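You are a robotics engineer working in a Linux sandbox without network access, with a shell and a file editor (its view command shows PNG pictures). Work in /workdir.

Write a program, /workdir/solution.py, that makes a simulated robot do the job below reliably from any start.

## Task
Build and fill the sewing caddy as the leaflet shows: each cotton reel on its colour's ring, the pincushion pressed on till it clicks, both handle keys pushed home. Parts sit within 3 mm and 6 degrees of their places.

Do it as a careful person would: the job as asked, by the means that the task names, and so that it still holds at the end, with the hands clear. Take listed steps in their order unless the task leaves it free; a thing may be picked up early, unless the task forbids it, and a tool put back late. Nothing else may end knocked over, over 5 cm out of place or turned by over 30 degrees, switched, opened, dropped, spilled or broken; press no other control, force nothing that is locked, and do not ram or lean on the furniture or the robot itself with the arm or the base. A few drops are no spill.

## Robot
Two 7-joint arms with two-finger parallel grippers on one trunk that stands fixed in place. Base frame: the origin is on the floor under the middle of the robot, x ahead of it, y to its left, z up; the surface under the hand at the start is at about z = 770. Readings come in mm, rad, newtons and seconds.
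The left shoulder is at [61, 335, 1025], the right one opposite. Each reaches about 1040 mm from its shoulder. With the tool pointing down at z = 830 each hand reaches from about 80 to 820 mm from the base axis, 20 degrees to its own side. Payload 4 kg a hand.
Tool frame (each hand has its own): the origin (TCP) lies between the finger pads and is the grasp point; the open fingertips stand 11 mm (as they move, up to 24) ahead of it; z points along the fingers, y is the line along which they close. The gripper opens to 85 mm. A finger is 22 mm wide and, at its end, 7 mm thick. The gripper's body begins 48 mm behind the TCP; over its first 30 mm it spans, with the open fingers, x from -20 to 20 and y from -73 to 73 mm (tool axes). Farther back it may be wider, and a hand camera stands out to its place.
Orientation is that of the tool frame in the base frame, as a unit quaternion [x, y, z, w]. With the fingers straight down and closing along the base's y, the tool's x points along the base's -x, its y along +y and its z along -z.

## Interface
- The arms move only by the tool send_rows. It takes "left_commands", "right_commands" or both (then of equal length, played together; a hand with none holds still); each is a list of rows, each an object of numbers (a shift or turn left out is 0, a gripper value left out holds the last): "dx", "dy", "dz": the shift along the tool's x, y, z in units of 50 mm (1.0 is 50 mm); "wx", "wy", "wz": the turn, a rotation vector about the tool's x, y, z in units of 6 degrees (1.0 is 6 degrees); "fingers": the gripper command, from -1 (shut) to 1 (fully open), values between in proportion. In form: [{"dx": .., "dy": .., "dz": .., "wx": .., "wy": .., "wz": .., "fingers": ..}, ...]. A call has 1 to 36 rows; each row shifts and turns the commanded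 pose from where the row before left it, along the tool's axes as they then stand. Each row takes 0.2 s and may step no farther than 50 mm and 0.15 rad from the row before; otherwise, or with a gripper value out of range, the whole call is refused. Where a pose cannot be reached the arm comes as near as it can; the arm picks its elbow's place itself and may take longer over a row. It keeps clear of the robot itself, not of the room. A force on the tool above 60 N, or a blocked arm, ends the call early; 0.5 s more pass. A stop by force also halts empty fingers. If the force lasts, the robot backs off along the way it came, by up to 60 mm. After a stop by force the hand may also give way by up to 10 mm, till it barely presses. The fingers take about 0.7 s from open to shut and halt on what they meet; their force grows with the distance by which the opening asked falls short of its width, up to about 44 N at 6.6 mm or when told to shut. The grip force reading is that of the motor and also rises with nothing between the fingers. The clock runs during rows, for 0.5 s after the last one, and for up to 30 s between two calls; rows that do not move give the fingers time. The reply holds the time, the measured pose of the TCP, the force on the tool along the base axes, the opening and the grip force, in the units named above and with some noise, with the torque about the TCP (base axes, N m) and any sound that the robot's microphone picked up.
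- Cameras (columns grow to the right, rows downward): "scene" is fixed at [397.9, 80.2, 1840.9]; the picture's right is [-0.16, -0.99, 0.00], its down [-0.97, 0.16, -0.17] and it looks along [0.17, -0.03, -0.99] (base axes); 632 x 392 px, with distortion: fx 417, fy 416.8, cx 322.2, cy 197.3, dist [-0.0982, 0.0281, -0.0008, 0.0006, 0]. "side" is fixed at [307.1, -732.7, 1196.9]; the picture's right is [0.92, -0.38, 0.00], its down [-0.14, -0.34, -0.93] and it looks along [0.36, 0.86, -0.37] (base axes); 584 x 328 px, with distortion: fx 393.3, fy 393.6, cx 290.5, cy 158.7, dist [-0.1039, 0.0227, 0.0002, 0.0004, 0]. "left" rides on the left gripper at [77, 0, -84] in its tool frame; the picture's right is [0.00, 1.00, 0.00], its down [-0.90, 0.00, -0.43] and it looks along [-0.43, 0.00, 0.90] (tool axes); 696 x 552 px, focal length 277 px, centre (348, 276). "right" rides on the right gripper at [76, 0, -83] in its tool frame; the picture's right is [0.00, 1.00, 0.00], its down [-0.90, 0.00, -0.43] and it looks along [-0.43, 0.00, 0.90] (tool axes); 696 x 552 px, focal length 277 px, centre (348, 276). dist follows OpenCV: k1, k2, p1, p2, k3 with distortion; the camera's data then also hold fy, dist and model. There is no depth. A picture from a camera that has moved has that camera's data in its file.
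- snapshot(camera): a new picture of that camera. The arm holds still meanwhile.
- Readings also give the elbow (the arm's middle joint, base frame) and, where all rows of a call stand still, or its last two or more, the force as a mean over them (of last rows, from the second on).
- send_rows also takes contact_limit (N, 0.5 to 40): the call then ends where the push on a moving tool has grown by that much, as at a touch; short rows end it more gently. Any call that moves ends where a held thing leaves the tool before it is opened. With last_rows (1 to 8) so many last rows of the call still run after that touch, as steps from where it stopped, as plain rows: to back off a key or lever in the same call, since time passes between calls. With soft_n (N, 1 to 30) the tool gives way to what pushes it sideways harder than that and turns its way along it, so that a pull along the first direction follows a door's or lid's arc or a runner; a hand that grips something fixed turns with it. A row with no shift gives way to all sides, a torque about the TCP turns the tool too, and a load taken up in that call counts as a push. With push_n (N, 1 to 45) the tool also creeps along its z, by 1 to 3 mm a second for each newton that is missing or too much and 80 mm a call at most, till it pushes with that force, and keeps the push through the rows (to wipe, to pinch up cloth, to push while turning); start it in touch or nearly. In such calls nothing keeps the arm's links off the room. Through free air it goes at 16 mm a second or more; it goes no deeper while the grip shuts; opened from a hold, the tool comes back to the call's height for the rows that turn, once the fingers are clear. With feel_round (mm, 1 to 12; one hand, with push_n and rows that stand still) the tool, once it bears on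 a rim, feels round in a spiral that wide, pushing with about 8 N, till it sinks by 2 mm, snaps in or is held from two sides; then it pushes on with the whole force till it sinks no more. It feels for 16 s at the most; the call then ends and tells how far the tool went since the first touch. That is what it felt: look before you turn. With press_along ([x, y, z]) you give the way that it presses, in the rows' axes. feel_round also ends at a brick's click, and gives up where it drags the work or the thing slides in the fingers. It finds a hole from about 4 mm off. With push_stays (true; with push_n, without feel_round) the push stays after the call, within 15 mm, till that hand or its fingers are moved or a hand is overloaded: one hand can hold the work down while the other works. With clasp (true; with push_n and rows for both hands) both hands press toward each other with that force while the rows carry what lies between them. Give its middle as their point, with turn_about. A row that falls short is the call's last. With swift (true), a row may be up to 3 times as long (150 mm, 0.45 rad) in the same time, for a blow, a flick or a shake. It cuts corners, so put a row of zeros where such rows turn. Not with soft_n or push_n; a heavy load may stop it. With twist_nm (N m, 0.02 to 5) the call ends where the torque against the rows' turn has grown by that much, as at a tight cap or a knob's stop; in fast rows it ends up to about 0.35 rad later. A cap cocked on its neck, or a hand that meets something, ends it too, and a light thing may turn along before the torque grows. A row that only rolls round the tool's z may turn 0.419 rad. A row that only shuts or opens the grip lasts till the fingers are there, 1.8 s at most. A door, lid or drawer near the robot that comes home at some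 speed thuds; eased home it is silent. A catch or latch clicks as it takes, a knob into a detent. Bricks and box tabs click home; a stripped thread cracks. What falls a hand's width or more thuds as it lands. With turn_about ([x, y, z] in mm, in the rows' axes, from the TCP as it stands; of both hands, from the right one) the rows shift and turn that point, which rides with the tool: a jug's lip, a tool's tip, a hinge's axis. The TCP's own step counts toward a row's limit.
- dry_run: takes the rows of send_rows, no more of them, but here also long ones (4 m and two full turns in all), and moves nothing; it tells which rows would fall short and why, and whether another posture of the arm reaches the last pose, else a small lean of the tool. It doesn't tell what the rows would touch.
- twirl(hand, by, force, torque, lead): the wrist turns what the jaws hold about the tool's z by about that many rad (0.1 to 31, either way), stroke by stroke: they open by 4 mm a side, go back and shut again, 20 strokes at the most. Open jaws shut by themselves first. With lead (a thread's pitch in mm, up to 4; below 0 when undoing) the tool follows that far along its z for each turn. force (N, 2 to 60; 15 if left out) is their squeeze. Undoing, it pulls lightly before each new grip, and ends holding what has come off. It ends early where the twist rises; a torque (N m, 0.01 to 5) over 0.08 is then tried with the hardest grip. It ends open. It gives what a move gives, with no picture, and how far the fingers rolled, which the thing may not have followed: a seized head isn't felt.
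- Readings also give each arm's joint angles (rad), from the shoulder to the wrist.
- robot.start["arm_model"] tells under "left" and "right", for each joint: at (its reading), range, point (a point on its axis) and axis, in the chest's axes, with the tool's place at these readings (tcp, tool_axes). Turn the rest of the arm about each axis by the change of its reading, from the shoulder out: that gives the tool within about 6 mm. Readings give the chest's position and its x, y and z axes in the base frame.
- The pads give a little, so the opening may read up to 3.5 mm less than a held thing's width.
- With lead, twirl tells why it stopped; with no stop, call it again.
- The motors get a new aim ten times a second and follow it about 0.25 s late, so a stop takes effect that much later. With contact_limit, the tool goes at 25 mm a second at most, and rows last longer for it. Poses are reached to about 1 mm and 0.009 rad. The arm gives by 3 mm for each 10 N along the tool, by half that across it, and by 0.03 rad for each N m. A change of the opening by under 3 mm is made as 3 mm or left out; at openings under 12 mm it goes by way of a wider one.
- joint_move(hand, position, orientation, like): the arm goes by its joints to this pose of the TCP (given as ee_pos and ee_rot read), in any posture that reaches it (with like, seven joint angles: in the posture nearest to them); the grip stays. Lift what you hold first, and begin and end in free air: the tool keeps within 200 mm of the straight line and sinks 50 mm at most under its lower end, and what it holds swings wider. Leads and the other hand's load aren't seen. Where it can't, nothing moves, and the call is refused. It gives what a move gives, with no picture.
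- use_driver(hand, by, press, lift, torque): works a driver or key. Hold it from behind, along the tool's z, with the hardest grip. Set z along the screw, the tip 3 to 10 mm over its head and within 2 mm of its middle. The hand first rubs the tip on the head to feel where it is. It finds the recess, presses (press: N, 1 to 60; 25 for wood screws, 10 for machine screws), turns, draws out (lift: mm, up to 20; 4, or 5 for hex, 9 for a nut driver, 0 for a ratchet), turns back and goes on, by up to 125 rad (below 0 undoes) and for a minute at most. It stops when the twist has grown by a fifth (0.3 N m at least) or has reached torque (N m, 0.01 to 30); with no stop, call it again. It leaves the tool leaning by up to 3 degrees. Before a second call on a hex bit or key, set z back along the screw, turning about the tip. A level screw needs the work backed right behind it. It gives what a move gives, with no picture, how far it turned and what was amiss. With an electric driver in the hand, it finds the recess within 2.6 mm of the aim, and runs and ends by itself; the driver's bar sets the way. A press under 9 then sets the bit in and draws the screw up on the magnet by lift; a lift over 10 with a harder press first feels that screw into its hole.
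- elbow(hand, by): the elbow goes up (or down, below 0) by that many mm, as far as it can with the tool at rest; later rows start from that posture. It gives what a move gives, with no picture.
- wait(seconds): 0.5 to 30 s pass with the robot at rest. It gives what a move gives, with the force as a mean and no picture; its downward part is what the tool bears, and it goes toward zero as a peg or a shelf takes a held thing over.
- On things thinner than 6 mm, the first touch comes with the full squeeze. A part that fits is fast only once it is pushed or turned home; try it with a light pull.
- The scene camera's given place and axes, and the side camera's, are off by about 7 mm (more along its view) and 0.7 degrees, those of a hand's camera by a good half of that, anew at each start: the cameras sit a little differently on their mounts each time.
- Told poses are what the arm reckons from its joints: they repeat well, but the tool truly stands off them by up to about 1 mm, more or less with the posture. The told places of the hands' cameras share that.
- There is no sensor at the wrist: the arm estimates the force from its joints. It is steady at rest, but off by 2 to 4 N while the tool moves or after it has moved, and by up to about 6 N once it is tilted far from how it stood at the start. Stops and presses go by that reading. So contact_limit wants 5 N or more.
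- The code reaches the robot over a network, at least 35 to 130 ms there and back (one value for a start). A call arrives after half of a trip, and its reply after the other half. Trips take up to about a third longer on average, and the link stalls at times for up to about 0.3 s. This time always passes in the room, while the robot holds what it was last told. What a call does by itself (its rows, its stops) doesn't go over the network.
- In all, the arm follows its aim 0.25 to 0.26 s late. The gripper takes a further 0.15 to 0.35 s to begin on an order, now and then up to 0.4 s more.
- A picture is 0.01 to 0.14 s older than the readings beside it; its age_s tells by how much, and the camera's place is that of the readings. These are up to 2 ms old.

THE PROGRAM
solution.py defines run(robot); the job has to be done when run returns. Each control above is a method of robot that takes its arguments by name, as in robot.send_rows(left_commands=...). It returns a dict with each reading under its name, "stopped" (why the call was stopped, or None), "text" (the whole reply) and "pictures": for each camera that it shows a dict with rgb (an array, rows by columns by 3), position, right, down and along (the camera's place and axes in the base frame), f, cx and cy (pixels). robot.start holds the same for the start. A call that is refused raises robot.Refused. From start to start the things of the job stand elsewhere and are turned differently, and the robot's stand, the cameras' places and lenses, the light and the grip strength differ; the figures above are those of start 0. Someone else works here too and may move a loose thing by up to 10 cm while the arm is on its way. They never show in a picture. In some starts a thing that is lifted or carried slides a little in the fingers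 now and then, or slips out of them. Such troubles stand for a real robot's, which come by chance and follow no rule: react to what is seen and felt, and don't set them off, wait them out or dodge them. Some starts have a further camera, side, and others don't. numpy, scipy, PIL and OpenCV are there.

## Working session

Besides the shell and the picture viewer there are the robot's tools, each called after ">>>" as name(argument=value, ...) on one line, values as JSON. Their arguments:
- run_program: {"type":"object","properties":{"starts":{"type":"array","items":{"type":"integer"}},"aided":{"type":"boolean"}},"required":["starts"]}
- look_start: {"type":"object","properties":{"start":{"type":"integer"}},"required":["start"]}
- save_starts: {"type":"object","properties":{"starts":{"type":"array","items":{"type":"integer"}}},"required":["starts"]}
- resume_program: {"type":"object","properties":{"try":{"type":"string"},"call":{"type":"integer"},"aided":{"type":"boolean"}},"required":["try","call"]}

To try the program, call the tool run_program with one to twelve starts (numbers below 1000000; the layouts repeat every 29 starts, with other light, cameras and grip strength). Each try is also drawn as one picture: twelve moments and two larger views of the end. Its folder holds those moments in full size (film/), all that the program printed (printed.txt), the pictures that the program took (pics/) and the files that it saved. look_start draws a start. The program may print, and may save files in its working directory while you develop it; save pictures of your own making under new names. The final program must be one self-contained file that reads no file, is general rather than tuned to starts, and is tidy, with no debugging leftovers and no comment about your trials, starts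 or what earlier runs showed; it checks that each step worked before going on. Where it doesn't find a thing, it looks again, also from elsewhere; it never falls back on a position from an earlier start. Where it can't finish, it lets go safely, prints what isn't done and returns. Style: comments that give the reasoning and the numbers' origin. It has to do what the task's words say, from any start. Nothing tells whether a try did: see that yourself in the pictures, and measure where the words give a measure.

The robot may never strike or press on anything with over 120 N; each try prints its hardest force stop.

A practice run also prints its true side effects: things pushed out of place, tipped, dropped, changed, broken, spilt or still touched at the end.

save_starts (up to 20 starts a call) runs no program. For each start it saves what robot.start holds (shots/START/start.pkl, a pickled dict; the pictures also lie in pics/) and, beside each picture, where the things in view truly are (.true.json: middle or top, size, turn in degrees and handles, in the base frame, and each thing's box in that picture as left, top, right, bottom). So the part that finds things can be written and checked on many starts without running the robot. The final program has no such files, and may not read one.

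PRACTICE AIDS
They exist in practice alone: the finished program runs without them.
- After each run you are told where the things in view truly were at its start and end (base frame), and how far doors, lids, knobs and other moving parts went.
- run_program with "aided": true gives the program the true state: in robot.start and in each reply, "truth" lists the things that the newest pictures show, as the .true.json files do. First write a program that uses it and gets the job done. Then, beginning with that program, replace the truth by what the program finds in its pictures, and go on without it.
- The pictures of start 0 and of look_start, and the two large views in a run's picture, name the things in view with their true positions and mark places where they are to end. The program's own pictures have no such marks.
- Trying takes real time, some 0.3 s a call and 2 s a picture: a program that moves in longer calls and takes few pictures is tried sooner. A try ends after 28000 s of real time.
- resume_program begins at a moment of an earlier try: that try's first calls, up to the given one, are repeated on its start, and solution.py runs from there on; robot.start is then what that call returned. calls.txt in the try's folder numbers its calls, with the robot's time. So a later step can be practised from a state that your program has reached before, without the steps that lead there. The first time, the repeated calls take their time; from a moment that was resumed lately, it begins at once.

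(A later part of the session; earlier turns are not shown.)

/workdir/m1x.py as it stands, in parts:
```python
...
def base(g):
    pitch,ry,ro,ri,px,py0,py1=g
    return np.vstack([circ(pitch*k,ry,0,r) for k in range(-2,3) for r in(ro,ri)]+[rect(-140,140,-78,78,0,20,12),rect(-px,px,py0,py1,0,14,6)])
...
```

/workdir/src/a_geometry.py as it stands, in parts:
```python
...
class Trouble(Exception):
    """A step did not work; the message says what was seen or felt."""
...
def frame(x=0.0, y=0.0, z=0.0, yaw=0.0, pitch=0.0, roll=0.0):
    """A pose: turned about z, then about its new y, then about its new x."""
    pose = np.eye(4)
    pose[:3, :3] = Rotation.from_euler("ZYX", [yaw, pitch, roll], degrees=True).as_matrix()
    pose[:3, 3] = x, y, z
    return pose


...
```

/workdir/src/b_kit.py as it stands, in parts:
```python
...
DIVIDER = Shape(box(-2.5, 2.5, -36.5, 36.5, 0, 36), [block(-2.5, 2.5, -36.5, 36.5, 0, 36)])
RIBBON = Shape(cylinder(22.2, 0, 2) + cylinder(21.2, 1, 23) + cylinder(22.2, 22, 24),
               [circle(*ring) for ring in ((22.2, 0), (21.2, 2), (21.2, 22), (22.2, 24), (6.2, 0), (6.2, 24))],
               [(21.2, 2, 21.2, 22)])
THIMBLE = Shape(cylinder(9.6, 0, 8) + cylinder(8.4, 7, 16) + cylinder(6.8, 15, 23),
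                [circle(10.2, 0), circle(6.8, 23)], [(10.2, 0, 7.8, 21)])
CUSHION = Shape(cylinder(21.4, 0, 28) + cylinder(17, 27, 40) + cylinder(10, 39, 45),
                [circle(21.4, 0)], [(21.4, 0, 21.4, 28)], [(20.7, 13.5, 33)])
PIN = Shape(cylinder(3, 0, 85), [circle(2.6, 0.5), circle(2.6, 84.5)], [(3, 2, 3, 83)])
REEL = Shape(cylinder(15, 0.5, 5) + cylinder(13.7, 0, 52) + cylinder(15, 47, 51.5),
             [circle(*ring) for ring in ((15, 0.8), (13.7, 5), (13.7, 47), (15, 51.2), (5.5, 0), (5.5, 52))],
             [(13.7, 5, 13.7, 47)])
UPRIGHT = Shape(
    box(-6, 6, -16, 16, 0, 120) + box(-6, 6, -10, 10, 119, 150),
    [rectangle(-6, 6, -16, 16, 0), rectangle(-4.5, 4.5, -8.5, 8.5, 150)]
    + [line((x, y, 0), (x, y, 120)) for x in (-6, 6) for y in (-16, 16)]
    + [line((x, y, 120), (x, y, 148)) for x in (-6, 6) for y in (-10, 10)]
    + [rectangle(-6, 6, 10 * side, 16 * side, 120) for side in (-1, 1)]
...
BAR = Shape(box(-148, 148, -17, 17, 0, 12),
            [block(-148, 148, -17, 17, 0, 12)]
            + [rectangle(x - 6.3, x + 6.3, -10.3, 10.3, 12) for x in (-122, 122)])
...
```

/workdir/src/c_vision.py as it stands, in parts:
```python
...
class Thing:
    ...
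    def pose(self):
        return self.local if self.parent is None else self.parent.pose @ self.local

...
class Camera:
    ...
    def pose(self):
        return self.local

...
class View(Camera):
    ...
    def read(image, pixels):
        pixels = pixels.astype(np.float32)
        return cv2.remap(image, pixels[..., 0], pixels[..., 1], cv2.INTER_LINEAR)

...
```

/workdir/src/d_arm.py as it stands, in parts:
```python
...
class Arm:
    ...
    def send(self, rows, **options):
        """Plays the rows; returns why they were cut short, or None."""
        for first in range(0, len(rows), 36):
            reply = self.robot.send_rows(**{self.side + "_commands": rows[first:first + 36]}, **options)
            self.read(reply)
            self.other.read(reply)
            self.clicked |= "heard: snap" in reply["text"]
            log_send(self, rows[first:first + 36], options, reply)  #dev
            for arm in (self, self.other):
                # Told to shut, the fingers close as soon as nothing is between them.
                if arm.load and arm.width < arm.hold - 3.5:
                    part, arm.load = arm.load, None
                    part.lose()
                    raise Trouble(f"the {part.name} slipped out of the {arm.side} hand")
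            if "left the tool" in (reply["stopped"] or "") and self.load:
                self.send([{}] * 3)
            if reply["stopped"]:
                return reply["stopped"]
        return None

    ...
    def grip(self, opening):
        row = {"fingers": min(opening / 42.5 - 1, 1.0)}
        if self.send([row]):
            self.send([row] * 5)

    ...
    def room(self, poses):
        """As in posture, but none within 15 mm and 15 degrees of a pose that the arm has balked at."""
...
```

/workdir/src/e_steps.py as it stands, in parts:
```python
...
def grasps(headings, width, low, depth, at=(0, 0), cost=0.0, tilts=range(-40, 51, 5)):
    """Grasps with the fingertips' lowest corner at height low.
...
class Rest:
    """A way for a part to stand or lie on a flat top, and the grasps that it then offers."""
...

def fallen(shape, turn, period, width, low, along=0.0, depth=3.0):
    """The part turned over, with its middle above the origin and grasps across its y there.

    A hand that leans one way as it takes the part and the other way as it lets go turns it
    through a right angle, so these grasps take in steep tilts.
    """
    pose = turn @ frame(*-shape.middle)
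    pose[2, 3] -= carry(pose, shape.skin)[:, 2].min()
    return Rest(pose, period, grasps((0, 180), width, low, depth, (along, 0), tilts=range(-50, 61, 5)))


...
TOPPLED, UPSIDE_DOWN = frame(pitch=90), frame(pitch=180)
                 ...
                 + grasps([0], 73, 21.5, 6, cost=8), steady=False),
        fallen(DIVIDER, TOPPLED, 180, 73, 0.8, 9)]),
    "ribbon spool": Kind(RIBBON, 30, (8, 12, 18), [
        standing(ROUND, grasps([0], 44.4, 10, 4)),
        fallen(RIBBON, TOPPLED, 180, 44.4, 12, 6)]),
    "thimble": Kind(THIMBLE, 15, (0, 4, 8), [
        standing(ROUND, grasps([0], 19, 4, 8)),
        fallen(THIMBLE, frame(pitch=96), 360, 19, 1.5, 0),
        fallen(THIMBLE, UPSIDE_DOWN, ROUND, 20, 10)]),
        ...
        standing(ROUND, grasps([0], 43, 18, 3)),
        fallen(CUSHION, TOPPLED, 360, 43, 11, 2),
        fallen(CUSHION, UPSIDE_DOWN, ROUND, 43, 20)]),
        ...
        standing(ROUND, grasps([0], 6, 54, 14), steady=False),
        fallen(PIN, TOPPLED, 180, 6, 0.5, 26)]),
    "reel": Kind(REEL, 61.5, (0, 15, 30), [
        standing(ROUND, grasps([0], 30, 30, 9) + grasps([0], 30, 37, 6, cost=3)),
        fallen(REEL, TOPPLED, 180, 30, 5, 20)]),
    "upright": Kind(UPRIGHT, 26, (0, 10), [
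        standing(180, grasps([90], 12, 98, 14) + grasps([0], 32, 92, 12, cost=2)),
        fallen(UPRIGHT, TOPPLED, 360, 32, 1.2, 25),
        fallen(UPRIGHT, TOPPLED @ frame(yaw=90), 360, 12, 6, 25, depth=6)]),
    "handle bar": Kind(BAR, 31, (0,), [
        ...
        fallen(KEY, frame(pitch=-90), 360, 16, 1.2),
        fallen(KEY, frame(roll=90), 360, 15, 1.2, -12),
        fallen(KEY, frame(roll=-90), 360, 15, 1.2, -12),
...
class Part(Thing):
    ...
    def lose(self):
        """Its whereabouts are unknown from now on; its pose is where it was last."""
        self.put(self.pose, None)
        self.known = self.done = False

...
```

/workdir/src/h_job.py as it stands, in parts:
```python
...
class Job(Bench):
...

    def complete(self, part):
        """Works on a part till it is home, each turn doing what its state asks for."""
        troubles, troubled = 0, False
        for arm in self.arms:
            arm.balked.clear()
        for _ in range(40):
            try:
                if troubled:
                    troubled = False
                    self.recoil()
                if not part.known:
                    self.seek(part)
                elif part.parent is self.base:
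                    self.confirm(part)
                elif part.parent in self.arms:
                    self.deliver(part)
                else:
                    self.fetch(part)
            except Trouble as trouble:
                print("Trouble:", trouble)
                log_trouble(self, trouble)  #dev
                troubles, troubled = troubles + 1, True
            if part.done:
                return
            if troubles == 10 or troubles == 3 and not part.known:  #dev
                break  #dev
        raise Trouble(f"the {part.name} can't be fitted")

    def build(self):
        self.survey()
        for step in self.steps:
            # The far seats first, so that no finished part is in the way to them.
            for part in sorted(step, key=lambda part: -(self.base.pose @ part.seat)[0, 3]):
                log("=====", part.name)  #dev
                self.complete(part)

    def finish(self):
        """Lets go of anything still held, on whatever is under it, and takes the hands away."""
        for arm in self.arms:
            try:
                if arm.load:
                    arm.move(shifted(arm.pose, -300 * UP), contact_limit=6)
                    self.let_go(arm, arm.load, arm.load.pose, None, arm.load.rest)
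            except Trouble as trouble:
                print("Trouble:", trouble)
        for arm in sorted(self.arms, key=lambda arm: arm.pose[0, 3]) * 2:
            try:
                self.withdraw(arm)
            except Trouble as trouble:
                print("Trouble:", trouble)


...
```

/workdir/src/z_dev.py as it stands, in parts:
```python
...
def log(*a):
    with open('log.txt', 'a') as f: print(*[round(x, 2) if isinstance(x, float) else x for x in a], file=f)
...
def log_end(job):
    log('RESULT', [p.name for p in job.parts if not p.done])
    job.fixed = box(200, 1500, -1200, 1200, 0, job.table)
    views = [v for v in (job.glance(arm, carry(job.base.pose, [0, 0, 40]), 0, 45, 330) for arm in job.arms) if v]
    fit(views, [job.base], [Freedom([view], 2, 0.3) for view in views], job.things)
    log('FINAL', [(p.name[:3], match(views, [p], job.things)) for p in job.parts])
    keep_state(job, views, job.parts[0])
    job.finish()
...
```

>>> run_program(starts=[29,30,31,32])

```text
start 29: the program ran to its end; ended at 335 s after 193 calls; force stops 0; side effects: none; picture: runs/012_start29/film.png
truly, at the start (base frame, mm): sewing caddy base middle [562.0, 27.0, 795.0], turned 170.0 degrees; caddy divider middle [635.0, 439.0, 802.0], turned -93.0 degrees; caddy upright middle [695.0, 504.0, 845.0], turned -114.0 degrees; handle key middle [547.0, 443.0, 803.0], turned -3.0 degrees; caddy divider middle [632.0, 379.0, 802.0], turned -93.0 degrees; caddy upright middle [722.0, 375.0, 851.0], turned -93.0 degrees; handle key middle [544.0, 383.0, 803.0], turned -3.0 degrees; caddy handle bar middle [634.0, 301.0, 812.0], turned -3.0 degrees; spool pin middle [653.0, -148.0, 817.0], turned -79.0 degrees; red cotton reel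 middle [612.0, -278.0, 820.0], turned -79.0 degrees; spool pin middle [661.0, -190.0, 817.0], turned -79.0 degrees; yellow cotton reel middle [533.0, -183.0, 820.0], turned -79.0 degrees; spool pin middle [669.0, -231.0, 817.0], turned -79.0 degrees; green cotton reel middle [559.0, -325.0, 820.0], turned -79.0 degrees; spool pin middle [677.0, -272.0, 817.0], turned -79.0 degrees; blue cotton reel middle [598.0, -208.0, 820.0], turned -79.0 degrees
truly, at the end (base frame, mm): sewing caddy base middle [562.0, 27.0, 795.0], turned 170.0 degrees; caddy divider middle [604.0, 56.0, 805.0], turned 170.0 degrees; caddy upright middle [695.0, 504.0, 845.0], turned -114.0 degrees; handle key middle [547.0, 443.0, 803.0], turned -3.0 degrees; caddy divider middle [533.0, 69.0, 805.0], turned 170.0 degrees; caddy upright middle [722.0, 375.0, 851.0], turned -93.0 degrees; handle key middle [544.0, 383.0, 803.0], turned -3.0 degrees; caddy handle bar middle [634.0, 301.0, 812.0], turned -3.0 degrees; spool pin middle [653.0, -148.0, 817.0], turned -79.0 degrees; red cotton reel middle [612.0, -278.0, 820.0], turned -79.0 degrees; spool pin middle [661.0, -190.0, 817.0], turned -79.0 degrees; yellow cotton reel middle [533.0, -183.0, 820.0], turned -79.0 degrees; spool pin middle [669.0, -231.0, 817.0], turned -79.0 degrees; green cotton reel middle [559.0, -325.0, 820.0], turned -79.0 degrees; spool pin middle [636.0, -200.0, 797.0], turned -149.0 degrees; blue cotton reel middle [598.0, -208.0, 820.0], turned -79.0 degrees
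Trouble: the pincushion slipped out of the left hand
Trouble: the pin slipped out of the right hand
Trouble: no hand can take the pin as it lies
Trouble: no hand can take the pin as it lies
Stopped: the pin can't be fitted
Not done: pin, pin, pin, pin, reel, reel, reel, reel, reel, upright, upright, handle bar, key, key
Traceback (most recent call last):
  File "solution.py", line 1797, in run
    try: _run(_Counted(robot))
         ~~~~^^^^^^^^^^^^^^^^^
  File "solution.py", line 1740, in run
    log_end(job)  #dev
    ~~~~~~~^^^^^
  File "solution.py", line 1782, in log_end
    fit(views, [job.base], [Freedom([view], 2, 0.3) for view in views], job.things)
    ~~~^^^^^^^^^^^^^^^^^^^^^^^^^^^^^^^^^^^^^^^^^^^^^^^^^^^^^^^^^^^^^^^^^^^^^^^^^^^^
  File "solution.py", line 512, in fit
    spread = np.concatenate([freedom.spread() for freedom in freedoms])
ValueError: need at least one array to concatenate

start 30: the program ran to its end; ended at 224 s after 144 calls; force stops 0; side effects: sc pin0 is still touched; picture: runs/012_start30/film.png
truly, at the start (base frame, mm): sewing caddy base middle [546.0, 133.0, 795.0], turned 13.0 degrees; caddy divider middle [630.0, 452.0, 802.0], turned -88.0 degrees; caddy upright middle [688.0, 502.0, 845.0], turned 144.0 degrees; handle key middle [542.0, 449.0, 803.0], turned 2.0 degrees; caddy divider middle [632.0, 392.0, 802.0], turned -88.0 degrees; caddy upright middle [722.0, 396.0, 851.0], turned -88.0 degrees; handle key middle [544.0, 389.0, 803.0], turned 2.0 degrees; caddy handle bar middle [640.0, 315.0, 812.0], turned 2.0 degrees; spool pin middle [702.0, -155.0, 817.0], turned -74.0 degrees; red cotton reel middle [673.0, -288.0, 820.0], turned -74.0 degrees; spool pin middle [714.0, -195.0, 817.0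], turned -74.0 degrees; yellow cotton reel middle [585.0, -202.0, 820.0], turned -74.0 degrees; spool pin middle [725.0, -236.0, 817.0], turned -74.0 degrees; green cotton reel middle [626.0, -340.0, 820.0], turned -74.0 degrees; spool pin middle [737.0, -276.0, 817.0], turned -74.0 degrees; blue cotton reel middle [653.0, -219.0, 820.0], turned -74.0 degrees
truly, at the end (base frame, mm): sewing caddy base middle [546.0, 133.0, 795.0], turned 13.0 degrees; caddy divider middle [518.0, 90.0, 805.0], turned -168.0 degrees; caddy upright middle [688.0, 502.0, 845.0], turned 144.0 degrees; handle key middle [542.0, 449.0, 803.0], turned 2.0 degrees; caddy divider middle [589.0, 105.0, 805.0], turned -168.0 degrees; caddy upright middle [722.0, 396.0, 851.0], turned -88.0 degrees; handle key middle [544.0, 389.0, 803.0], turned 2.0 degrees; caddy handle bar middle [640.0, 315.0, 812.0], turned 2.0 degrees; spool pin middle [628.0, 200.0, 863.0], turned -37.0 degrees; red cotton reel middle [673.0, -289.0, 820.0], turned -74.0 degrees; spool pin middle [714.0, -195.0, 817.0], turned -74.0 degrees; yellow cotton reel middle [585.0, -202.0, 820.0], turned -74.0 degrees; spool pin middle [725.0, -236.0, 817.0], turned -74.0 degrees; green cotton reel middle [626.0, -340.0, 820.0], turned -74.0 degrees; spool pin middle [737.0, -276.0, 817.0], turned -74.0 degrees; blue cotton reel middle [653.0, -219.0, 820.0], turned -74.0 degrees
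on.py", line 1713, in build
    self.complete(part)
    ~~~~~~~~~~~~~^^^^^^
  File "solution.py", line 1694, in complete
    self.deliver(part)
    ~~~~~~~~~~~~^^^^^^
  File "solution.py", line 1526, in deliver
    self.line_up(arm, part)
    ~~~~~~~~~~~~^^^^^^^^^^^
  File "solution.py", line 1419, in line_up
    slid = search(views, [part], pads, inverse(pads) @ part.pose, (20, 20), 1.5, range(-36, 37, 3), others, 3)
  File "solution.py", line 592, in search
    shown = shown[::math.ceil(len(shown) / 250)]
            ~~~~~^^^^^^^^^^^^^^^^^^^^^^^^^^^^^^^
ValueError: slice step cannot be zero

start 31: the program ran to its end; ended at 215 s after 144 calls; force stops 0; side effects: sc pin0 is still touched; picture: runs/012_start31/film.png
truly, at the start (base frame, mm): sewing caddy base middle [663.0, 27.0, 795.0], turned -24.0 degrees; caddy divider middle [746.0, 346.0, 802.0], turned -92.0 degrees; caddy upright middle [735.0, 415.0, 845.0], turned 64.0 degrees; handle key middle [658.0, 348.0, 803.0], turned -2.0 degrees; caddy divider middle [745.0, 286.0, 802.0], turned -92.0 degrees; caddy upright middle [835.0, 283.0, 851.0], turned -92.0 degrees; handle key middle [657.0, 288.0, 803.0], turned -2.0 degrees; caddy handle bar middle [747.0, 207.0, 812.0], turned -2.0 degrees; spool pin middle [795.0, -253.0, 817.0], turned -107.0 degrees; red cotton reel middle [698.0, -349.0, 820.0], turned -107.0 degrees; spool pin middle [783.0, -293.0, 817.0], turned -107.0 degrees; yellow cotton reel middle [672.0, -228.0, 820.0], turned -107.0 degrees; spool pin middle [771.0, -333.0, 817.0], turned -107.0 degrees; green cotton reel middle [630.0, -366.0, 820.0], turned -107.0 degrees; spool pin middle [759.0, -373.0, 817.0], turned -107.0 degrees; blue cotton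 reel middle [719.0, -280.0, 820.0], turned -107.0 degrees
truly, at the end (base frame, mm): sewing caddy base middle [663.0, 27.0, 795.0], turned -24.0 degrees; caddy divider middle [615.0, 9.0, 805.0], turned 156.0 degrees; caddy upright middle [735.0, 415.0, 845.0], turned 64.0 degrees; handle key middle [658.0, 348.0, 803.0], turned -2.0 degrees; caddy divider middle [681.0, -21.0, 805.0], turned -24.0 degrees; caddy upright middle [835.0, 283.0, 851.0], turned -92.0 degrees; handle key middle [657.0, 288.0, 803.0], turned -2.0 degrees; caddy handle bar middle [747.0, 207.0, 812.0], turned -2.0 degrees; spool pin middle [771.0, 30.0, 861.0], turned -94.0 degrees; red cotton reel middle [698.0, -349.0, 820.0], turned -107.0 degrees; spool pin middle [783.0, -293.0, 817.0], turned -107.0 degrees; yellow cotton reel middle [672.0, -228.0, 820.0], turned -107.0 degrees; spool pin middle [771.0, -334.0, 817.0], turned -107.0 degrees; green cotton reel middle [630.0, -366.0, 820.0], turned -107.0 degrees; spool pin middle [759.0, -374.0, 817.0], turned -107.0 degrees; blue cotton reel middle [719.0, -280.0, 820.0], turned -107.0 degrees
on.py", line 1713, in build
    self.complete(part)
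    ~~~~~~~~~~~~~^^^^^^
  File "solution.py", line 1694, in complete
    self.deliver(part)
    ~~~~~~~~~~~~^^^^^^
  File "solution.py", line 1526, in deliver
    self.line_up(arm, part)
    ~~~~~~~~~~~~^^^^^^^^^^^
  File "solution.py", line 1419, in line_up
    slid = search(views, [part], pads, inverse(pads) @ part.pose, (20, 20), 1.5, range(-36, 37, 3), others, 3)
  File "solution.py", line 592, in search
    shown = shown[::math.ceil(len(shown) / 250)]
            ~~~~~^^^^^^^^^^^^^^^^^^^^^^^^^^^^^^^
ValueError: slice step cannot be zero

start 32: the program ran to its end; ended at 281 s after 173 calls; force stops 0; side effects: sc pin1 is still touched; picture: runs/012_start32/film.png
truly, at the start (base frame, mm): sewing caddy base middle [630.0, 5.0, 795.0], turned -35.0 degrees; caddy divider middle [628.0, 392.0, 802.0], turned -94.0 degrees; caddy upright middle [678.0, 453.0, 845.0], turned -53.0 degrees; handle key middle [540.0, 398.0, 803.0], turned -4.0 degrees; caddy divider middle [624.0, 332.0, 802.0], turned -94.0 degrees; caddy upright middle [714.0, 326.0, 851.0], turned -94.0 degrees; handle key middle [536.0, 338.0, 803.0], turned -4.0 degrees; caddy handle bar middle [624.0, 254.0, 812.0], turned -4.0 degrees; spool pin middle [699.0, -198.0, 817.0], turned -91.0 degrees; red cotton reel middle [632.0, -317.0, 820.0], turned -91.0 degrees; spool pin middle [698.0, -240.0, 817.0], turned -91.0 degrees; yellow cotton reel middle [574.0, -209.0, 820.0], turned -91.0 degrees; spool pin middle [698.0, -282.0, 817.0], turned -91.0 degrees; green cotton reel middle [572.0, -353.0, 820.0], turned -91.0 degrees; spool pin middle [697.0, -324.0, 817.0], turned -91.0 degrees; blue cotton reel middle [633.0, -245.0, 820.0], turned -91.0 degrees
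truly, at the end (base frame, mm): sewing caddy base middle [630.0, 4.0, 795.0], turned -35.0 degrees; caddy divider middle [580.0, -5.0, 805.0], turned -35.0 degrees; caddy upright middle [678.0, 453.0, 845.0], turned -53.0 degrees; handle key middle [540.0, 398.0, 803.0], turned -4.0 degrees; caddy divider middle [639.0, -46.0, 805.0], turned -35.0 degrees; caddy upright middle [714.0, 326.0, 851.0], turned -94.0 degrees; handle key middle [536.0, 338.0, 803.0], turned -4.0 degrees; caddy handle bar middle [624.0, 254.0, 812.0], turned -4.0 degrees; spool pin middle [736.0, -12.0, 824.0], turned -76.0 degrees; red cotton reel middle [632.0, -317.0, 820.0], turned -91.0 degrees; spool pin middle [697.0, 16.0, 864.0], turned -75.0 degrees; yellow cotton reel middle [574.0, -209.0, 820.0], turned -91.0 degrees; spool pin middle [698.0, -282.0, 817.0], turned -91.0 degrees; green cotton reel middle [572.0, -353.0, 820.0], turned -91.0 degrees; spool pin middle [697.0, -324.0, 817.0], turned -91.0 degrees; blue cotton reel middle [633.0, -245.0, 820.0], turned -91.0 degrees
on.py", line 1713, in build
    self.complete(part)
    ~~~~~~~~~~~~~^^^^^^
  File "solution.py", line 1694, in complete
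    self.deliver(part)
    ~~~~~~~~~~~~^^^^^^
  File "solution.py", line 1526, in deliver
    self.line_up(arm, part)
    ~~~~~~~~~~~~^^^^^^^^^^^
  File "solution.py", line 1419, in line_up
    slid = search(views, [part], pads, inverse(pads) @ part.pose, (20, 20), 1.5, range(-36, 37, 3), others, 3)
  File "solution.py", line 592, in search
    shown = shown[::math.ceil(len(shown) / 250)]
            ~~~~~^^^^^^^^^^^^^^^^^^^^^^^^^^^^^^^
ValueError: slice step cannot be zero
```

```bash
cd /workdir && grep -v '^   \.\|^   view' runs/012_start29/log.txt | cut -c1-260 | head -90
```

```text
hunt base 0.90/708 (560.52 29.34 816.30 | 169.27 0.06 -0.08)
calibrate left [ 1.71 -1.07 10.52 -0.14  0.06 -0.23] [0.87 0.89 0.86 0.88 0.85] (562.51 26.97 806.35 | 169.62 0.05 0.01)
calibrate right [ 1.18 -1.45  0.53 -0.26  0.12 -0.24] [0.83 0.84 0.84] (562.17 26.78 805.78 | 170.09 0.07 0.08)
hunt reel rack 0.65/900 (570.77 -249.67 793.40 | -78.94 -0.10 0.02)
hunt wood rack 0.74/973 (637.61 369.15 796.06 | -92.94 0.14 0.11)
racked 0.83/380
racked 0.05/375
hunt upright 0.85/225 (696.98 505.86 769.15 | 67.25 -0.14 0.06)
colours [0.29 0.   0.11 0.02 0.03] [96, 48, 0, -48, -96]
leaflet 815.0
===== divider
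plan divider left tilt 10 w 5 cost 1.2 head -3 
review wood rack 0.72/101 (637.47 369.44 795.54 | -92.77 0.05 0.17)
review divider 0.93/62 (-70.05 -5.20 -12.02 | -0.11 -0.00 -0.00)
review wood rack 0.49/116 (637.16 369.47 796.26 | -92.86 -0.01 -0.12)
review divider 0.90/64 (-70.04 -4.69 -12.03 | 0.08 -0.02 -0.01)
line_up divider base (562.95 26.61 805.96 | 169.63 0.14 0.11) [0.90/603, 0.86/502] held (0.10 -0.84 0.38 | 1.16 0.08 0.16)  [0.84/35, 0.67/80]
DOWN divider 1 [-0.47  0.07  1.25] short 0
PRESSED divider 9 0.53 [-1.7  0.4  8.3]
CHECK divider [0.85/49, 0.66/61] (0.28 0.07 -0.13 | 0.09 0.07 -0.40)
===== divider
plan divider left tilt 10 w 5 cost 1.1 head -3 
review wood rack 0.78/144 (637.91 368.95 795.79 | -92.88 0.16 0.09)
review divider 0.92/64 (-10.16 -5.22 -12.02 | 0.07 -0.00 0.00)
review wood rack 0.52/123 (637.24 369.27 795.66 | -92.99 0.31 0.08)
review divider 0.85/63 (-10.20 -4.28 -12.04 | 0.05 -0.00 -0.02)
line_up divider base (562.62 26.55 806.36 | 169.61 0.03 0.16) [0.90/583, 0.86/550] held (0.08 -1.18 0.31 | 1.38 0.08 0.07)  [0.80/35, 0.67/76]
DOWN divider 1 [0.08 0.12 1.47] short 0
PRESSED divider 9 0.37 [0.7 1.1 7.5]
CHECK divider [0.84/49, 0.76/60] (-0.17 0.29 -0.39 | -0.16 -0.12 -0.12)
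===== ribbon spool
plan ribbon spool right tilt 5 w 44.4 cost 1.4 head 1 
review reel rack 0.72/79 (570.00 -248.94 793.75 | -78.97 0.06 0.07)
review ribbon spool 0.87/50 (72.12 -95.02 -0.08 | 78.84 -0.00 0.00)
review reel rack 0.68/49 (570.05 -249.11 793.71 | -78.95 0.13 0.18)
review ribbon spool 0.57/90 (72.04 -95.29 -0.13 | 78.84 0.02 0.00)
line_up ribbon spool base (562.48 27.15 805.73 | 170.14 0.01 0.23) [0.83/431, 0.80/647] held (0.12 -0.34 -0.11 | 1.41 0.00 -0.01)  [0.65/84, 0.66/73]
DOWN ribbon spool 1 [-0.12  0.59  6.83] short 8
CHECK ribbon spool [0.60/64, 0.71/87] (0.41 -0.26 0.03 | -0.00 -0.18 0.05)
===== thimble
plan thimble left tilt 15 w 19 cost 0.0 head -59 
review reel rack 0.90/116 (571.69 -249.98 794.48 | -79.43 -0.14 0.07)
review thimble 0.68/29 (0.00 -95.16 -0.02 | 20.00 -0.00 0.01)
review reel rack 0.60/72 (571.67 -249.60 794.32 | -79.44 0.03 0.22)
review thimble 0.47/48 (0.08 -95.23 -0.05 | 19.99 -0.01 0.02)
line_up thimble base (562.92 27.21 806.32 | 169.63 0.03 0.15) [0.91/436, 0.87/631] held (0.44 -0.12 0.27 | -0.08 -0.02 -0.06)  [0.78/25, 0.78/24]
DOWN thimble 1 [-0.34  0.62 -0.1 ] short 0
PRESSED thimble 9 -0.2 [-1.1  1.1  9.6]
CHECK thimble [0.63/38, 0.69/48] (-0.02 -0.44 0.26 | 0.00 -0.16 0.05)
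===== pincushion
plan pincushion left tilt 10 w 43 cost 1.0 head -49 
review reel rack 0.85/86 (571.18 -249.91 794.70 | -79.48 -0.05 0.13)
review pincushion 0.74/33 (-72.10 -95.54 -0.03 | 29.99 0.00 0.00)
review reel rack 0.86/75 (571.59 -250.02 794.08 | -79.52 -0.16 0.20)
review pincushion 0.64/72 (-71.90 -95.21 -0.07 | 30.46 0.02 0.04)
TROUBLE the pincushion slipped out of the left hand call 123
glance the left hand didn't get there: stopped in row 3 (left hand): the held thing left the tool; the commanded pose is now the measured one
   spot pincushion 0.58/80 (463.86 -194.13 789.97 | -45.29 -0.28 0.50)
   spot pincushion 0.64/78 (464.31 -193.46 789.39 | 7.91 -3.26 -0.69)
   spot pincushion 0.40/102 (437.00 -192.87 813.84 | -2.29 87.07 -0.52)
   spot pincushion 0.37/107 (461.35 -194.88 834.59 | -179.70 3.52 178.82)
SPOT pincushion 0.64/78 (464.31 -193.46 789.39 | 7.91 -3.26 -0.69) 0
plan pincushion left tilt 12 w 43 cost 1.0 head -52 
review pincushion 0.71/33 (464.06 -194.28 789.41 | -52.06 -2.23 2.48)
review pincushion 0.43/54 (463.67 -193.77 789.41 | -52.06 -2.22 2.47)
line_up pincushion base (562.99 27.57 806.34 | 169.64 0.08 0.08) [0.78/273, 0.81/684] held (1.05 -1.82 -0.14 | 0.89 -0.01 -0.11)  [0.43/66, 0.54/55]
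DOWN pincushion 1 [ 0.07  0.22 -0.98] short 0
PRESSED pincushion 20 -4.45 [-3.1  3.8 15. ]
CHECK pincushion [0.50/38, 0.58/57] (0.65 -0.42 -1.73 | -0.00 -0.15 -0.17)
===== pin
plan pin right tilt 10 w 6 cost 0.0 head 0 
review reel rack 0.93/106 (569.29 -249.95 793.27 | -78.86 -0.04 -0.09)
review pin 0.00/0 (84.00 100.00 -19.00 | 80.00 0.00 0.00)
review reel rack 0.94/124 (569.94 -250.50 793.45 | -78.92 -0.12 -0.15)
review pin 0.93/34 (84.01 100.00 -19.00 | 80.00 -0.00 0.04)
line_up pin base (561.87 26.20 805.72 | 170.11 0.08 0.03) [0.80/384, 0.90/504] held (0.01 0.00 0.06 | -0.64 0.01 0.03)  [0.29/12, 0.79/23]
DOWN pin 1 [-0.08 -0.05  0.86] short 0
PRESSED pin 9 0.86 [-0.8 -0.5  9. ]
CHECK pin [0.78/31, 0.45/32] (0.17 0.34 0.00 | 0.00 0.06 0.03)
===== pin
plan pin right tilt 10 w 6 cost 0.0 head 1 
review reel rack 0.86/115 (569.75 -249.91 792.89 | -78.96 -0.05 -0.10)
review pin 0.00/0 (42.00 100.00 -19.00 | 80.00 0.00 0.00)
review reel rack 0.88/143 (570.18 -250.45 793.24 | -78.94 -0.08 -0.13)
review pin 0.77/34 (42.15 99.92 -19.00 | 80.00 -0.00 0.02)
TROUBLE the pin slipped out of the right hand call 182
   spot pin 0.80/88 (659.55 -235.69 794.08 | 104.45 89.65 -17.00)
SPOT pin 0.80/88 (659.55 -235.69 794.08 | 104.45 89.65 -17.00) 1
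TROUBLE no hand can take the pin as it lies call 187
   spot pin 0.85/52 (662.85 -242.11 792.98 | 96.24 89.74 -24.94)
```

View /workdir/runs/012_start29/film.png

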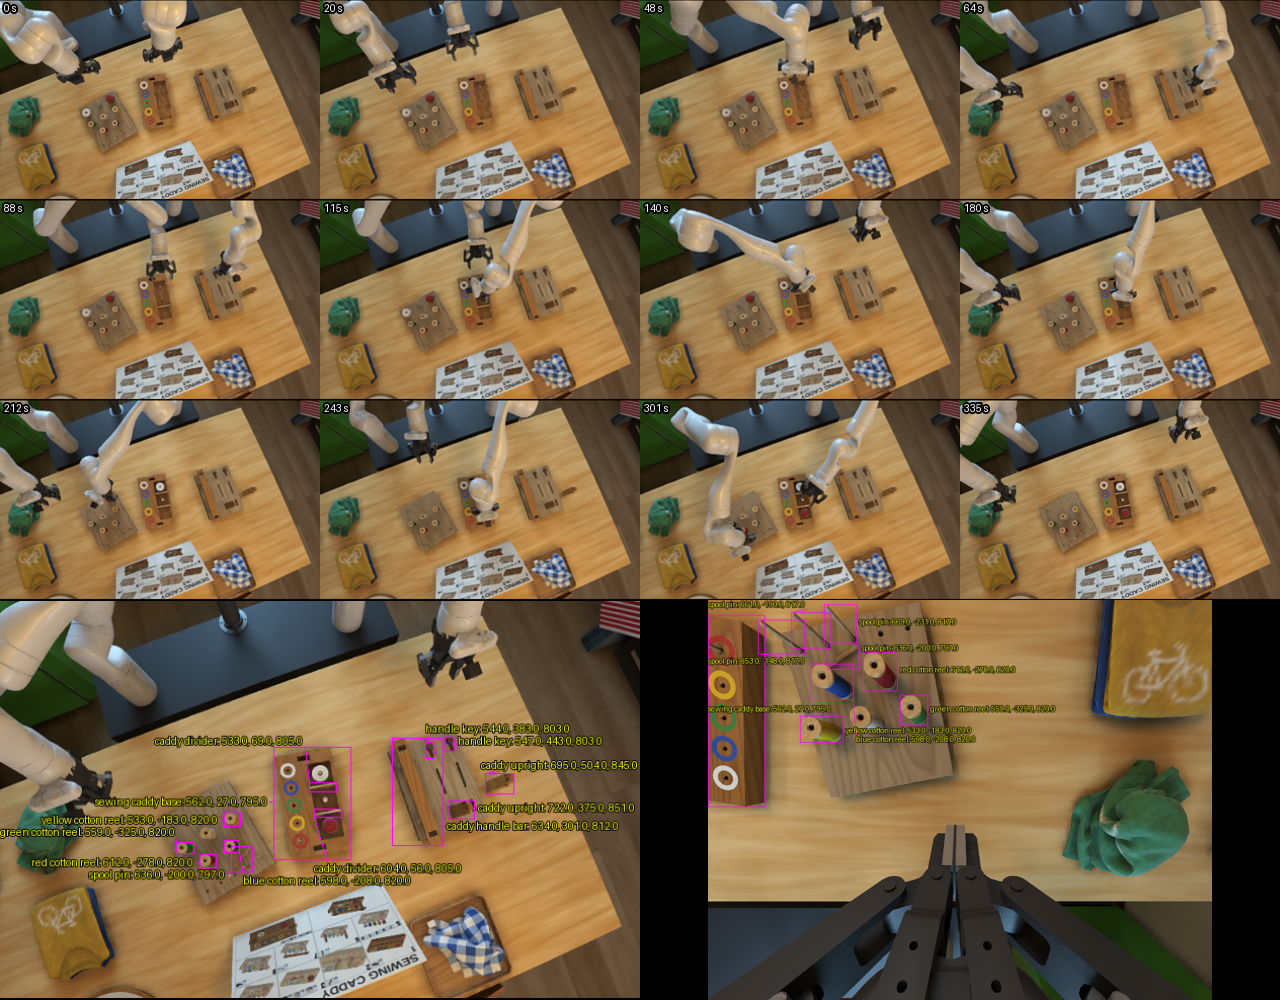

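```bash
cd /workdir && grep -n -B8 -A4 'TROUBLE.*slipped' runs/012_start29/log.txt | cut -c1-420; tail -30 runs/012_start29/log.txt | cut -c1-250 | grep -v '^   \.' | head -12; sed -n 115,130p runs/012_start29/calls.txt | cut -c1-250
```

```text
171-review reel rack 0.86/75 (571.59 -250.02 794.08 | -79.52 -0.16 0.20)
172-review pincushion 0.64/72 (-71.90 -95.21 -0.07 | 30.46 0.02 0.04)
173-   . 118 l 4 {'contact_limit': 10} [ 461.9 -194.   839.5] err [-0.6  0.1  0.2] 0.32 F [1.9 0.1 1. ] w 52.8 0.0 room 104 elb 102 q [ 1.2  0.6  1.  -0.4] t 206.0 258 
174-   . 119 l 1 {'contact_limit': 8} [ 462.9 -195.2  835.7] err [ 0.4 -1.1  0.4] 0.38 F [ 2.4 -0.5  2. ] w 53.1 0.1 room 104 elb 101 q [ 1.1  0.6  1.  -0.4] t 206.8 259 
175-   . 120 l 1 {'contact_limit': 8} [ 462.8 -193.1  834.8] err [ 0.3  1.  -0.5] 0.27 F [2.1 0.  0.8] w 53.1 0.1 room 104 elb 103 q [ 1.1  0.6  1.  -0.4] t 207.7 259 
176-   . 121 l 1 {'contact_limit': 8} [ 462.2 -194.1  835.5] err [-0.3 -0.   0.2] 0.15 F [ 1.9 -0.4  0.9] w 53.1 0.2 room 105 elb 102 q [ 1.1  0.6  1.  -0.4] t 208.5 260 
177-   . 122 l 1  [ 462.3 -194.   835.6]  F [ 1.9 -0.4  0.9] w 42.3 25.7 room 105 elb 102 q [ 1.1  0.6  1.  -0.4] t 210.2 262 
178-   . 123 l 5  [ 461.7 -193.8  860.9] err [-0.6  0.2  0.3] 0.11 F [ 1.6  0.3 -0.8] w 31.3 0.5 room 100 elb 104 q [ 1.1  0.6  1.1 -0.4] t 211.9 265 ['stopped in row 5 (left hand): the held thing left the tool; the commanded pose is now the measured one']
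179:TROUBLE the pincushion slipped out of the left hand call 123
180-   . 125 r 10  [ 394.6 -303.4  957.6] err [-0.   0.4  0.7] 0.25 F [ 0.8 -0.7  2.3] w 49.9 0.1 room 71 elb 15 q [ 2.2 -0.6  0.8  1.7] t 214.7 271 
181-   view 37 right
182-   . 127 l 15  [456.5 -87.8 892.9] err [  26.5 -477.7 -146.9] 40.13 F [ 4.1 -0.8 -2.8] w 0.0 20.6 room 112 elb 104 q [ 1.5  0.6  0.9 -0.5] t 216.2 274 ['stopped in row 3 (left hand): the held thing left the tool; the commanded pose is now the measured one']
183-glance the left hand didn't get there: stopped in row 3 (left hand): the held thing left the tool; the commanded pose is now the measured one
--
259-review reel rack 0.88/143 (570.18 -250.45 793.24 | -78.94 -0.08 -0.13)
260-review pin 0.77/34 (42.15 99.92 -19.00 | 80.00 -0.00 0.02)
261-   . 177 r 4 {'contact_limit': 10} [ 674.3 -272.5  858.4] err [-0.3  0.1  0.3] 0.12 F [ 1.5 -0.3  1.1] w 15.9 0.0 room 109 elb 167 q [ 1.3 -0.9  1.1  0.5] t 300.5 389 
262-   . 178 r 1 {'contact_limit': 8} [ 675.9 -272.6  854.4] err [ 1.3 -0.   0.3] 0.51 F [ 0.4 -0.6  0.7] w 15.9 0.0 room 110 elb 169 q [ 1.3 -0.9  1.1  0.5] t 301.3 390 
263-   . 179 r 1 {'contact_limit': 8} [ 674.3 -272.3  854.4] err [-0.3  0.3  0.3] 0.23 F [ 0.4 -1.3 -0.2] w 15.9 0.0 room 110 elb 168 q [ 1.3 -0.9  1.1  0.5] t 302.1 392 
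264-   . 180 r 1  [ 674.1 -272.7  853.6]  F [ 0.  -1.3 -0.3] w 6.1 23.8 room 110 elb 169 q [ 1.3 -0.9  1.1  0.5] t 303.4 394 
265-   . 181 r 6  [ 673.7 -272.4  888.7] err [-0.4  0.3  0.1] 0.11 F [-1.  -1.1 -1.2] w 6.1 24.3 room 102 elb 166 q [ 1.3 -0.8  1.2  0.5] t 305.2 398 
266-   . 182 r 18  [ 623.5 -187.7  949.2] err [  24.5 -158.2   49.9] 17.78 F [0.7 0.5 0.2] w 0.0 20.8 room 95 elb 163 q [ 1.3 -0.8  1.2  0.5] t 307.5 403 ['stopped in row 8 (right hand): the held thing left the tool; the commanded pose is now the measured one']
267:TROUBLE the pin slipped out of the right hand call 182
268-   . 184 r 9  [ 548.8 -290.   957.8] err [-0.1 -0.8  0.9] 0.35 F [0.4 1.  2. ] w 0.0 21.1 room 105 elb 115 q [ 1.8 -0.9  1.1  1.8] t 310.1 406 
269-   view 53 right
270-   . 186 r 12  [ 512.5 -128.7  956.1] err [ 0.5  0.4 -0.8] 0.62 F [ 0.7 -1.5 -1.8] w 0.0 21.1 room 107 elb 305 q [ 1.7 -0.9  1.1 -0.2] t 313.3 410 
271-   view 54 right
   view 54 right
   spot pin 0.80/88 (659.55 -235.69 794.08 | 104.45 89.65 -17.00)
SPOT pin 0.80/88 (659.55 -235.69 794.08 | 104.45 89.65 -17.00) 1
TROUBLE no hand can take the pin as it lies call 187
   view 55 right
   view 56 right
   spot pin 0.85/52 (662.85 -242.11 792.98 | 96.24 89.74 -24.94)
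SPOT pin 0.85/52 (662.85 -242.11 792.98 | 96.24 89.74 -24.94) 1
TROUBLE no hand can take the pin as it lies call 191
RESULT ['pin', 'pin', 'pin', 'pin', 'reel', 'reel', 'reel', 'reel', 'reel', 'upright', 'upright', 'handle bar', 'key', 'key']
Traceback (most recent call last):
  File "solution.py", line 1797, in run
115 202.1 s snapshot
116 203.6 s send_rows
117 203.8 s snapshot
118 206.0 s send_rows
119 206.8 s send_rows
120 207.7 s send_rows
121 208.5 s send_rows
122 210.2 s send_rows
123 211.9 s send_rows
124 212.0 s snapshot
125 214.7 s send_rows
126 214.8 s snapshot
127 216.2 s send_rows
128 222.1 s send_rows
129 222.3 s snapshot
130 230.6 s send_rows
```

```bash
cd /workdir && python - <<'E'
import re
def sub(f,a,b,n=1):
    s=open(f).read(); assert s.count(a)>=1,(f,a); open(f,'w').write(s.replace(a,b) if n==0 else s.replace(a,b,n))
sub('src/c_vision.py',"shown = shown[::math.ceil(len(shown) / 250)]","shown = shown[::len(shown) // 250 + 1]")
sub('src/d_arm.py',"""                    part.lose()
                    raise""","""                    part.lose()
                    arm.grip(arm.hold + 7)
                    raise""")
sub('src/e_steps.py','''def fallen(shape, turn, period, width, low, along=0.0, depth=3.0):''','''def fallen(shape, turn, period, width, low, alongs=(0,), depth=3.0):''')
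sub('src/e_steps.py','''    return Rest(pose, period, grasps((0, 180), width, low, depth, (along, 0), tilts=range(-50, 61, 5)))''','''    return Rest(pose, period, [grasp for along in alongs for grasp in grasps(
        (0, 180), width, low, depth, (along, 0), tilts=range(-50, 61, 10))])''')
sub('src/e_steps.py','fallen(DIVIDER, TOPPLED, 180, 73, 0.8, 9)','fallen(DIVIDER, TOPPLED, 180, 73, 0.8, (9, 0))')
sub('src/e_steps.py','fallen(RIBBON, TOPPLED, 180, 44.4, 12, 6)','fallen(RIBBON, TOPPLED, 180, 44.4, 12, (6, 0))')
sub('src/e_steps.py','fallen(THIMBLE, frame(pitch=96), 360, 19, 1.5, 0)','fallen(THIMBLE, frame(pitch=96), 360, 19, 1.5)')
sub('src/e_steps.py','fallen(CUSHION, TOPPLED, 360, 43, 11, 2)','fallen(CUSHION, TOPPLED, 360, 43, 11, (2, -8))')
sub('src/e_steps.py','fallen(PIN, TOPPLED, 180, 6, 0.5, 26)','fallen(PIN, TOPPLED, 180, 6, 0.5, (26, 38, 14, 2))')
sub('src/e_steps.py','fallen(REEL, TOPPLED, 180, 30, 5, 20)','fallen(REEL, TOPPLED, 180, 30, 5, (20, 0))')
sub('src/e_steps.py','fallen(UPRIGHT, TOPPLED, 360, 32, 1.2, 25)','fallen(UPRIGHT, TOPPLED, 360, 32, 1.2, (25, 0, -30, -60))')
sub('src/e_steps.py','360, 12, 6, 25, depth=6)','360, 12, 6, (25, 0, -30, -60), depth=6)')
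sub('src/e_steps.py','1.2, -12)','1.2, (-12,))',0)
sub('src/h_job.py','''    def complete(self, part):
        """Works on a part till it is home, each turn doing what its state asks for."""
        troubles, troubled = 0, False''','''    def complete(self, part):
        """Works on a part, each turn doing what its state asks for, till it is home or stuck."""
        troubles, troubled = [], False''')
sub('src/h_job.py','''                troubles, troubled = troubles + 1, True
            if part.done:
                return
            if troubles == 10 or troubles == 3 and not part.known:  #dev
                break  #dev
        raise Trouble(f"the {part.name} can't be fitted")
''','''                troubled = True
                troubles += [] if "slipped" in str(trouble) else [trouble]
            if part.done or len(troubles) >= (8 if part.parent else 2):
                return
''')
sub('src/h_job.py','''            for part in sorted(step, key=lambda part: -(self.base.pose @ part.seat)[0, 3]):
                log("=====", part.name)  #dev
                self.complete(part)
''','''            # One that is stuck gets a second turn when the others have made room.
            for part in sorted(step, key=lambda part: -(self.base.pose @ part.seat)[0, 3]) * 2:
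                if not part.done:
                    log("=====", part.name)  #dev
                    self.complete(part)
                    self.unload()
            if all(part.done for part in step) or part.shape is not UPRIGHT and part.shape is not BAR: continue  #dev
            if not all(part.done for part in step):
                raise Trouble(f"the step with the {step[0].name} can't be finished")
''')
sub('src/h_job.py','''    def finish(self):
        """Lets go of anything still held, on whatever is under it, and takes the hands away."""
''','''    def unload(self):
        """Lets go of anything still held, on whatever is under it."""
''')
sub('src/h_job.py','''                print("Trouble:", trouble)
        for arm in sorted(self.arms, key=lambda arm: arm.pose[0, 3]) * 2:''','''                print("Trouble:", trouble)

    def finish(self):
        self.unload()
        for arm in sorted(self.arms, key=lambda arm: arm.pose[0, 3]) * 2:''')
sub('src/z_dev.py',"0, 45, 330) for arm in job.arms) if v]\n","0, 20, 330) for arm in job.arms) if v]\n    if not views: return job.finish()\n")
E
./build.sh; for s in 30 31 32; do echo == $s; grep -v '^   \.\|^   view\|^review' runs/012_start$s/log.txt | cut -c1-200 | grep 'TROUBLE\|calib\|CAUGHT\|SLID\|SPOT\|RELAY\|PUSHED'; done
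```

```text
1810 solution.py
== 30
calibrate left [ 3.92 -0.64 -1.47 -0.07 -0.09  0.27] [0.79 0.8  0.75] (545.32 132.83 807.38 | 12.34 -0.12 0.21)
calibrate right [-1.7  -0.58 -2.18  0.21  0.13 -0.34] [0.84 0.89 0.85 0.89 0.85] (545.29 132.26 806.74 | 12.74 -0.07 0.05)
== 31
calibrate left [-2.37  2.57  7.57  0.17 -0.4  -0.63] [0.77 0.84 0.81 0.82 0.81] (662.74 27.20 806.46 | -24.06 -0.14 -0.06)
calibrate right [-1.5  -0.    6.31  0.04 -0.15 -0.  ] [0.82 0.86 0.85] (663.11 27.00 806.19 | -23.99 -0.10 0.01)
== 32
calibrate left [-0.83 -0.16  2.96 -0.14 -0.34 -0.44] [0.84 0.81 0.84 0.88 0.89] (629.31 5.24 806.14 | -34.86 0.07 0.17)
calibrate right [-1.31 -2.   -1.39 -0.27 -0.27 -0.14] [0.86 0.89 0.9 ] (629.03 5.14 807.85 | -34.99 0.09 0.10)
SPOT upright 0.57/71 (679.62 439.53 794.73 | 121.68 -0.22 0.17) 0
SPOT upright 0.00/0 (679.62 439.53 794.73 | 121.68 -0.22 0.17) 0
CAUGHT [-0.21  0.4   2.21]
SPOT upright 0.76/106 (676.84 452.60 769.92 | 127.82 -0.14 0.22) 0
```

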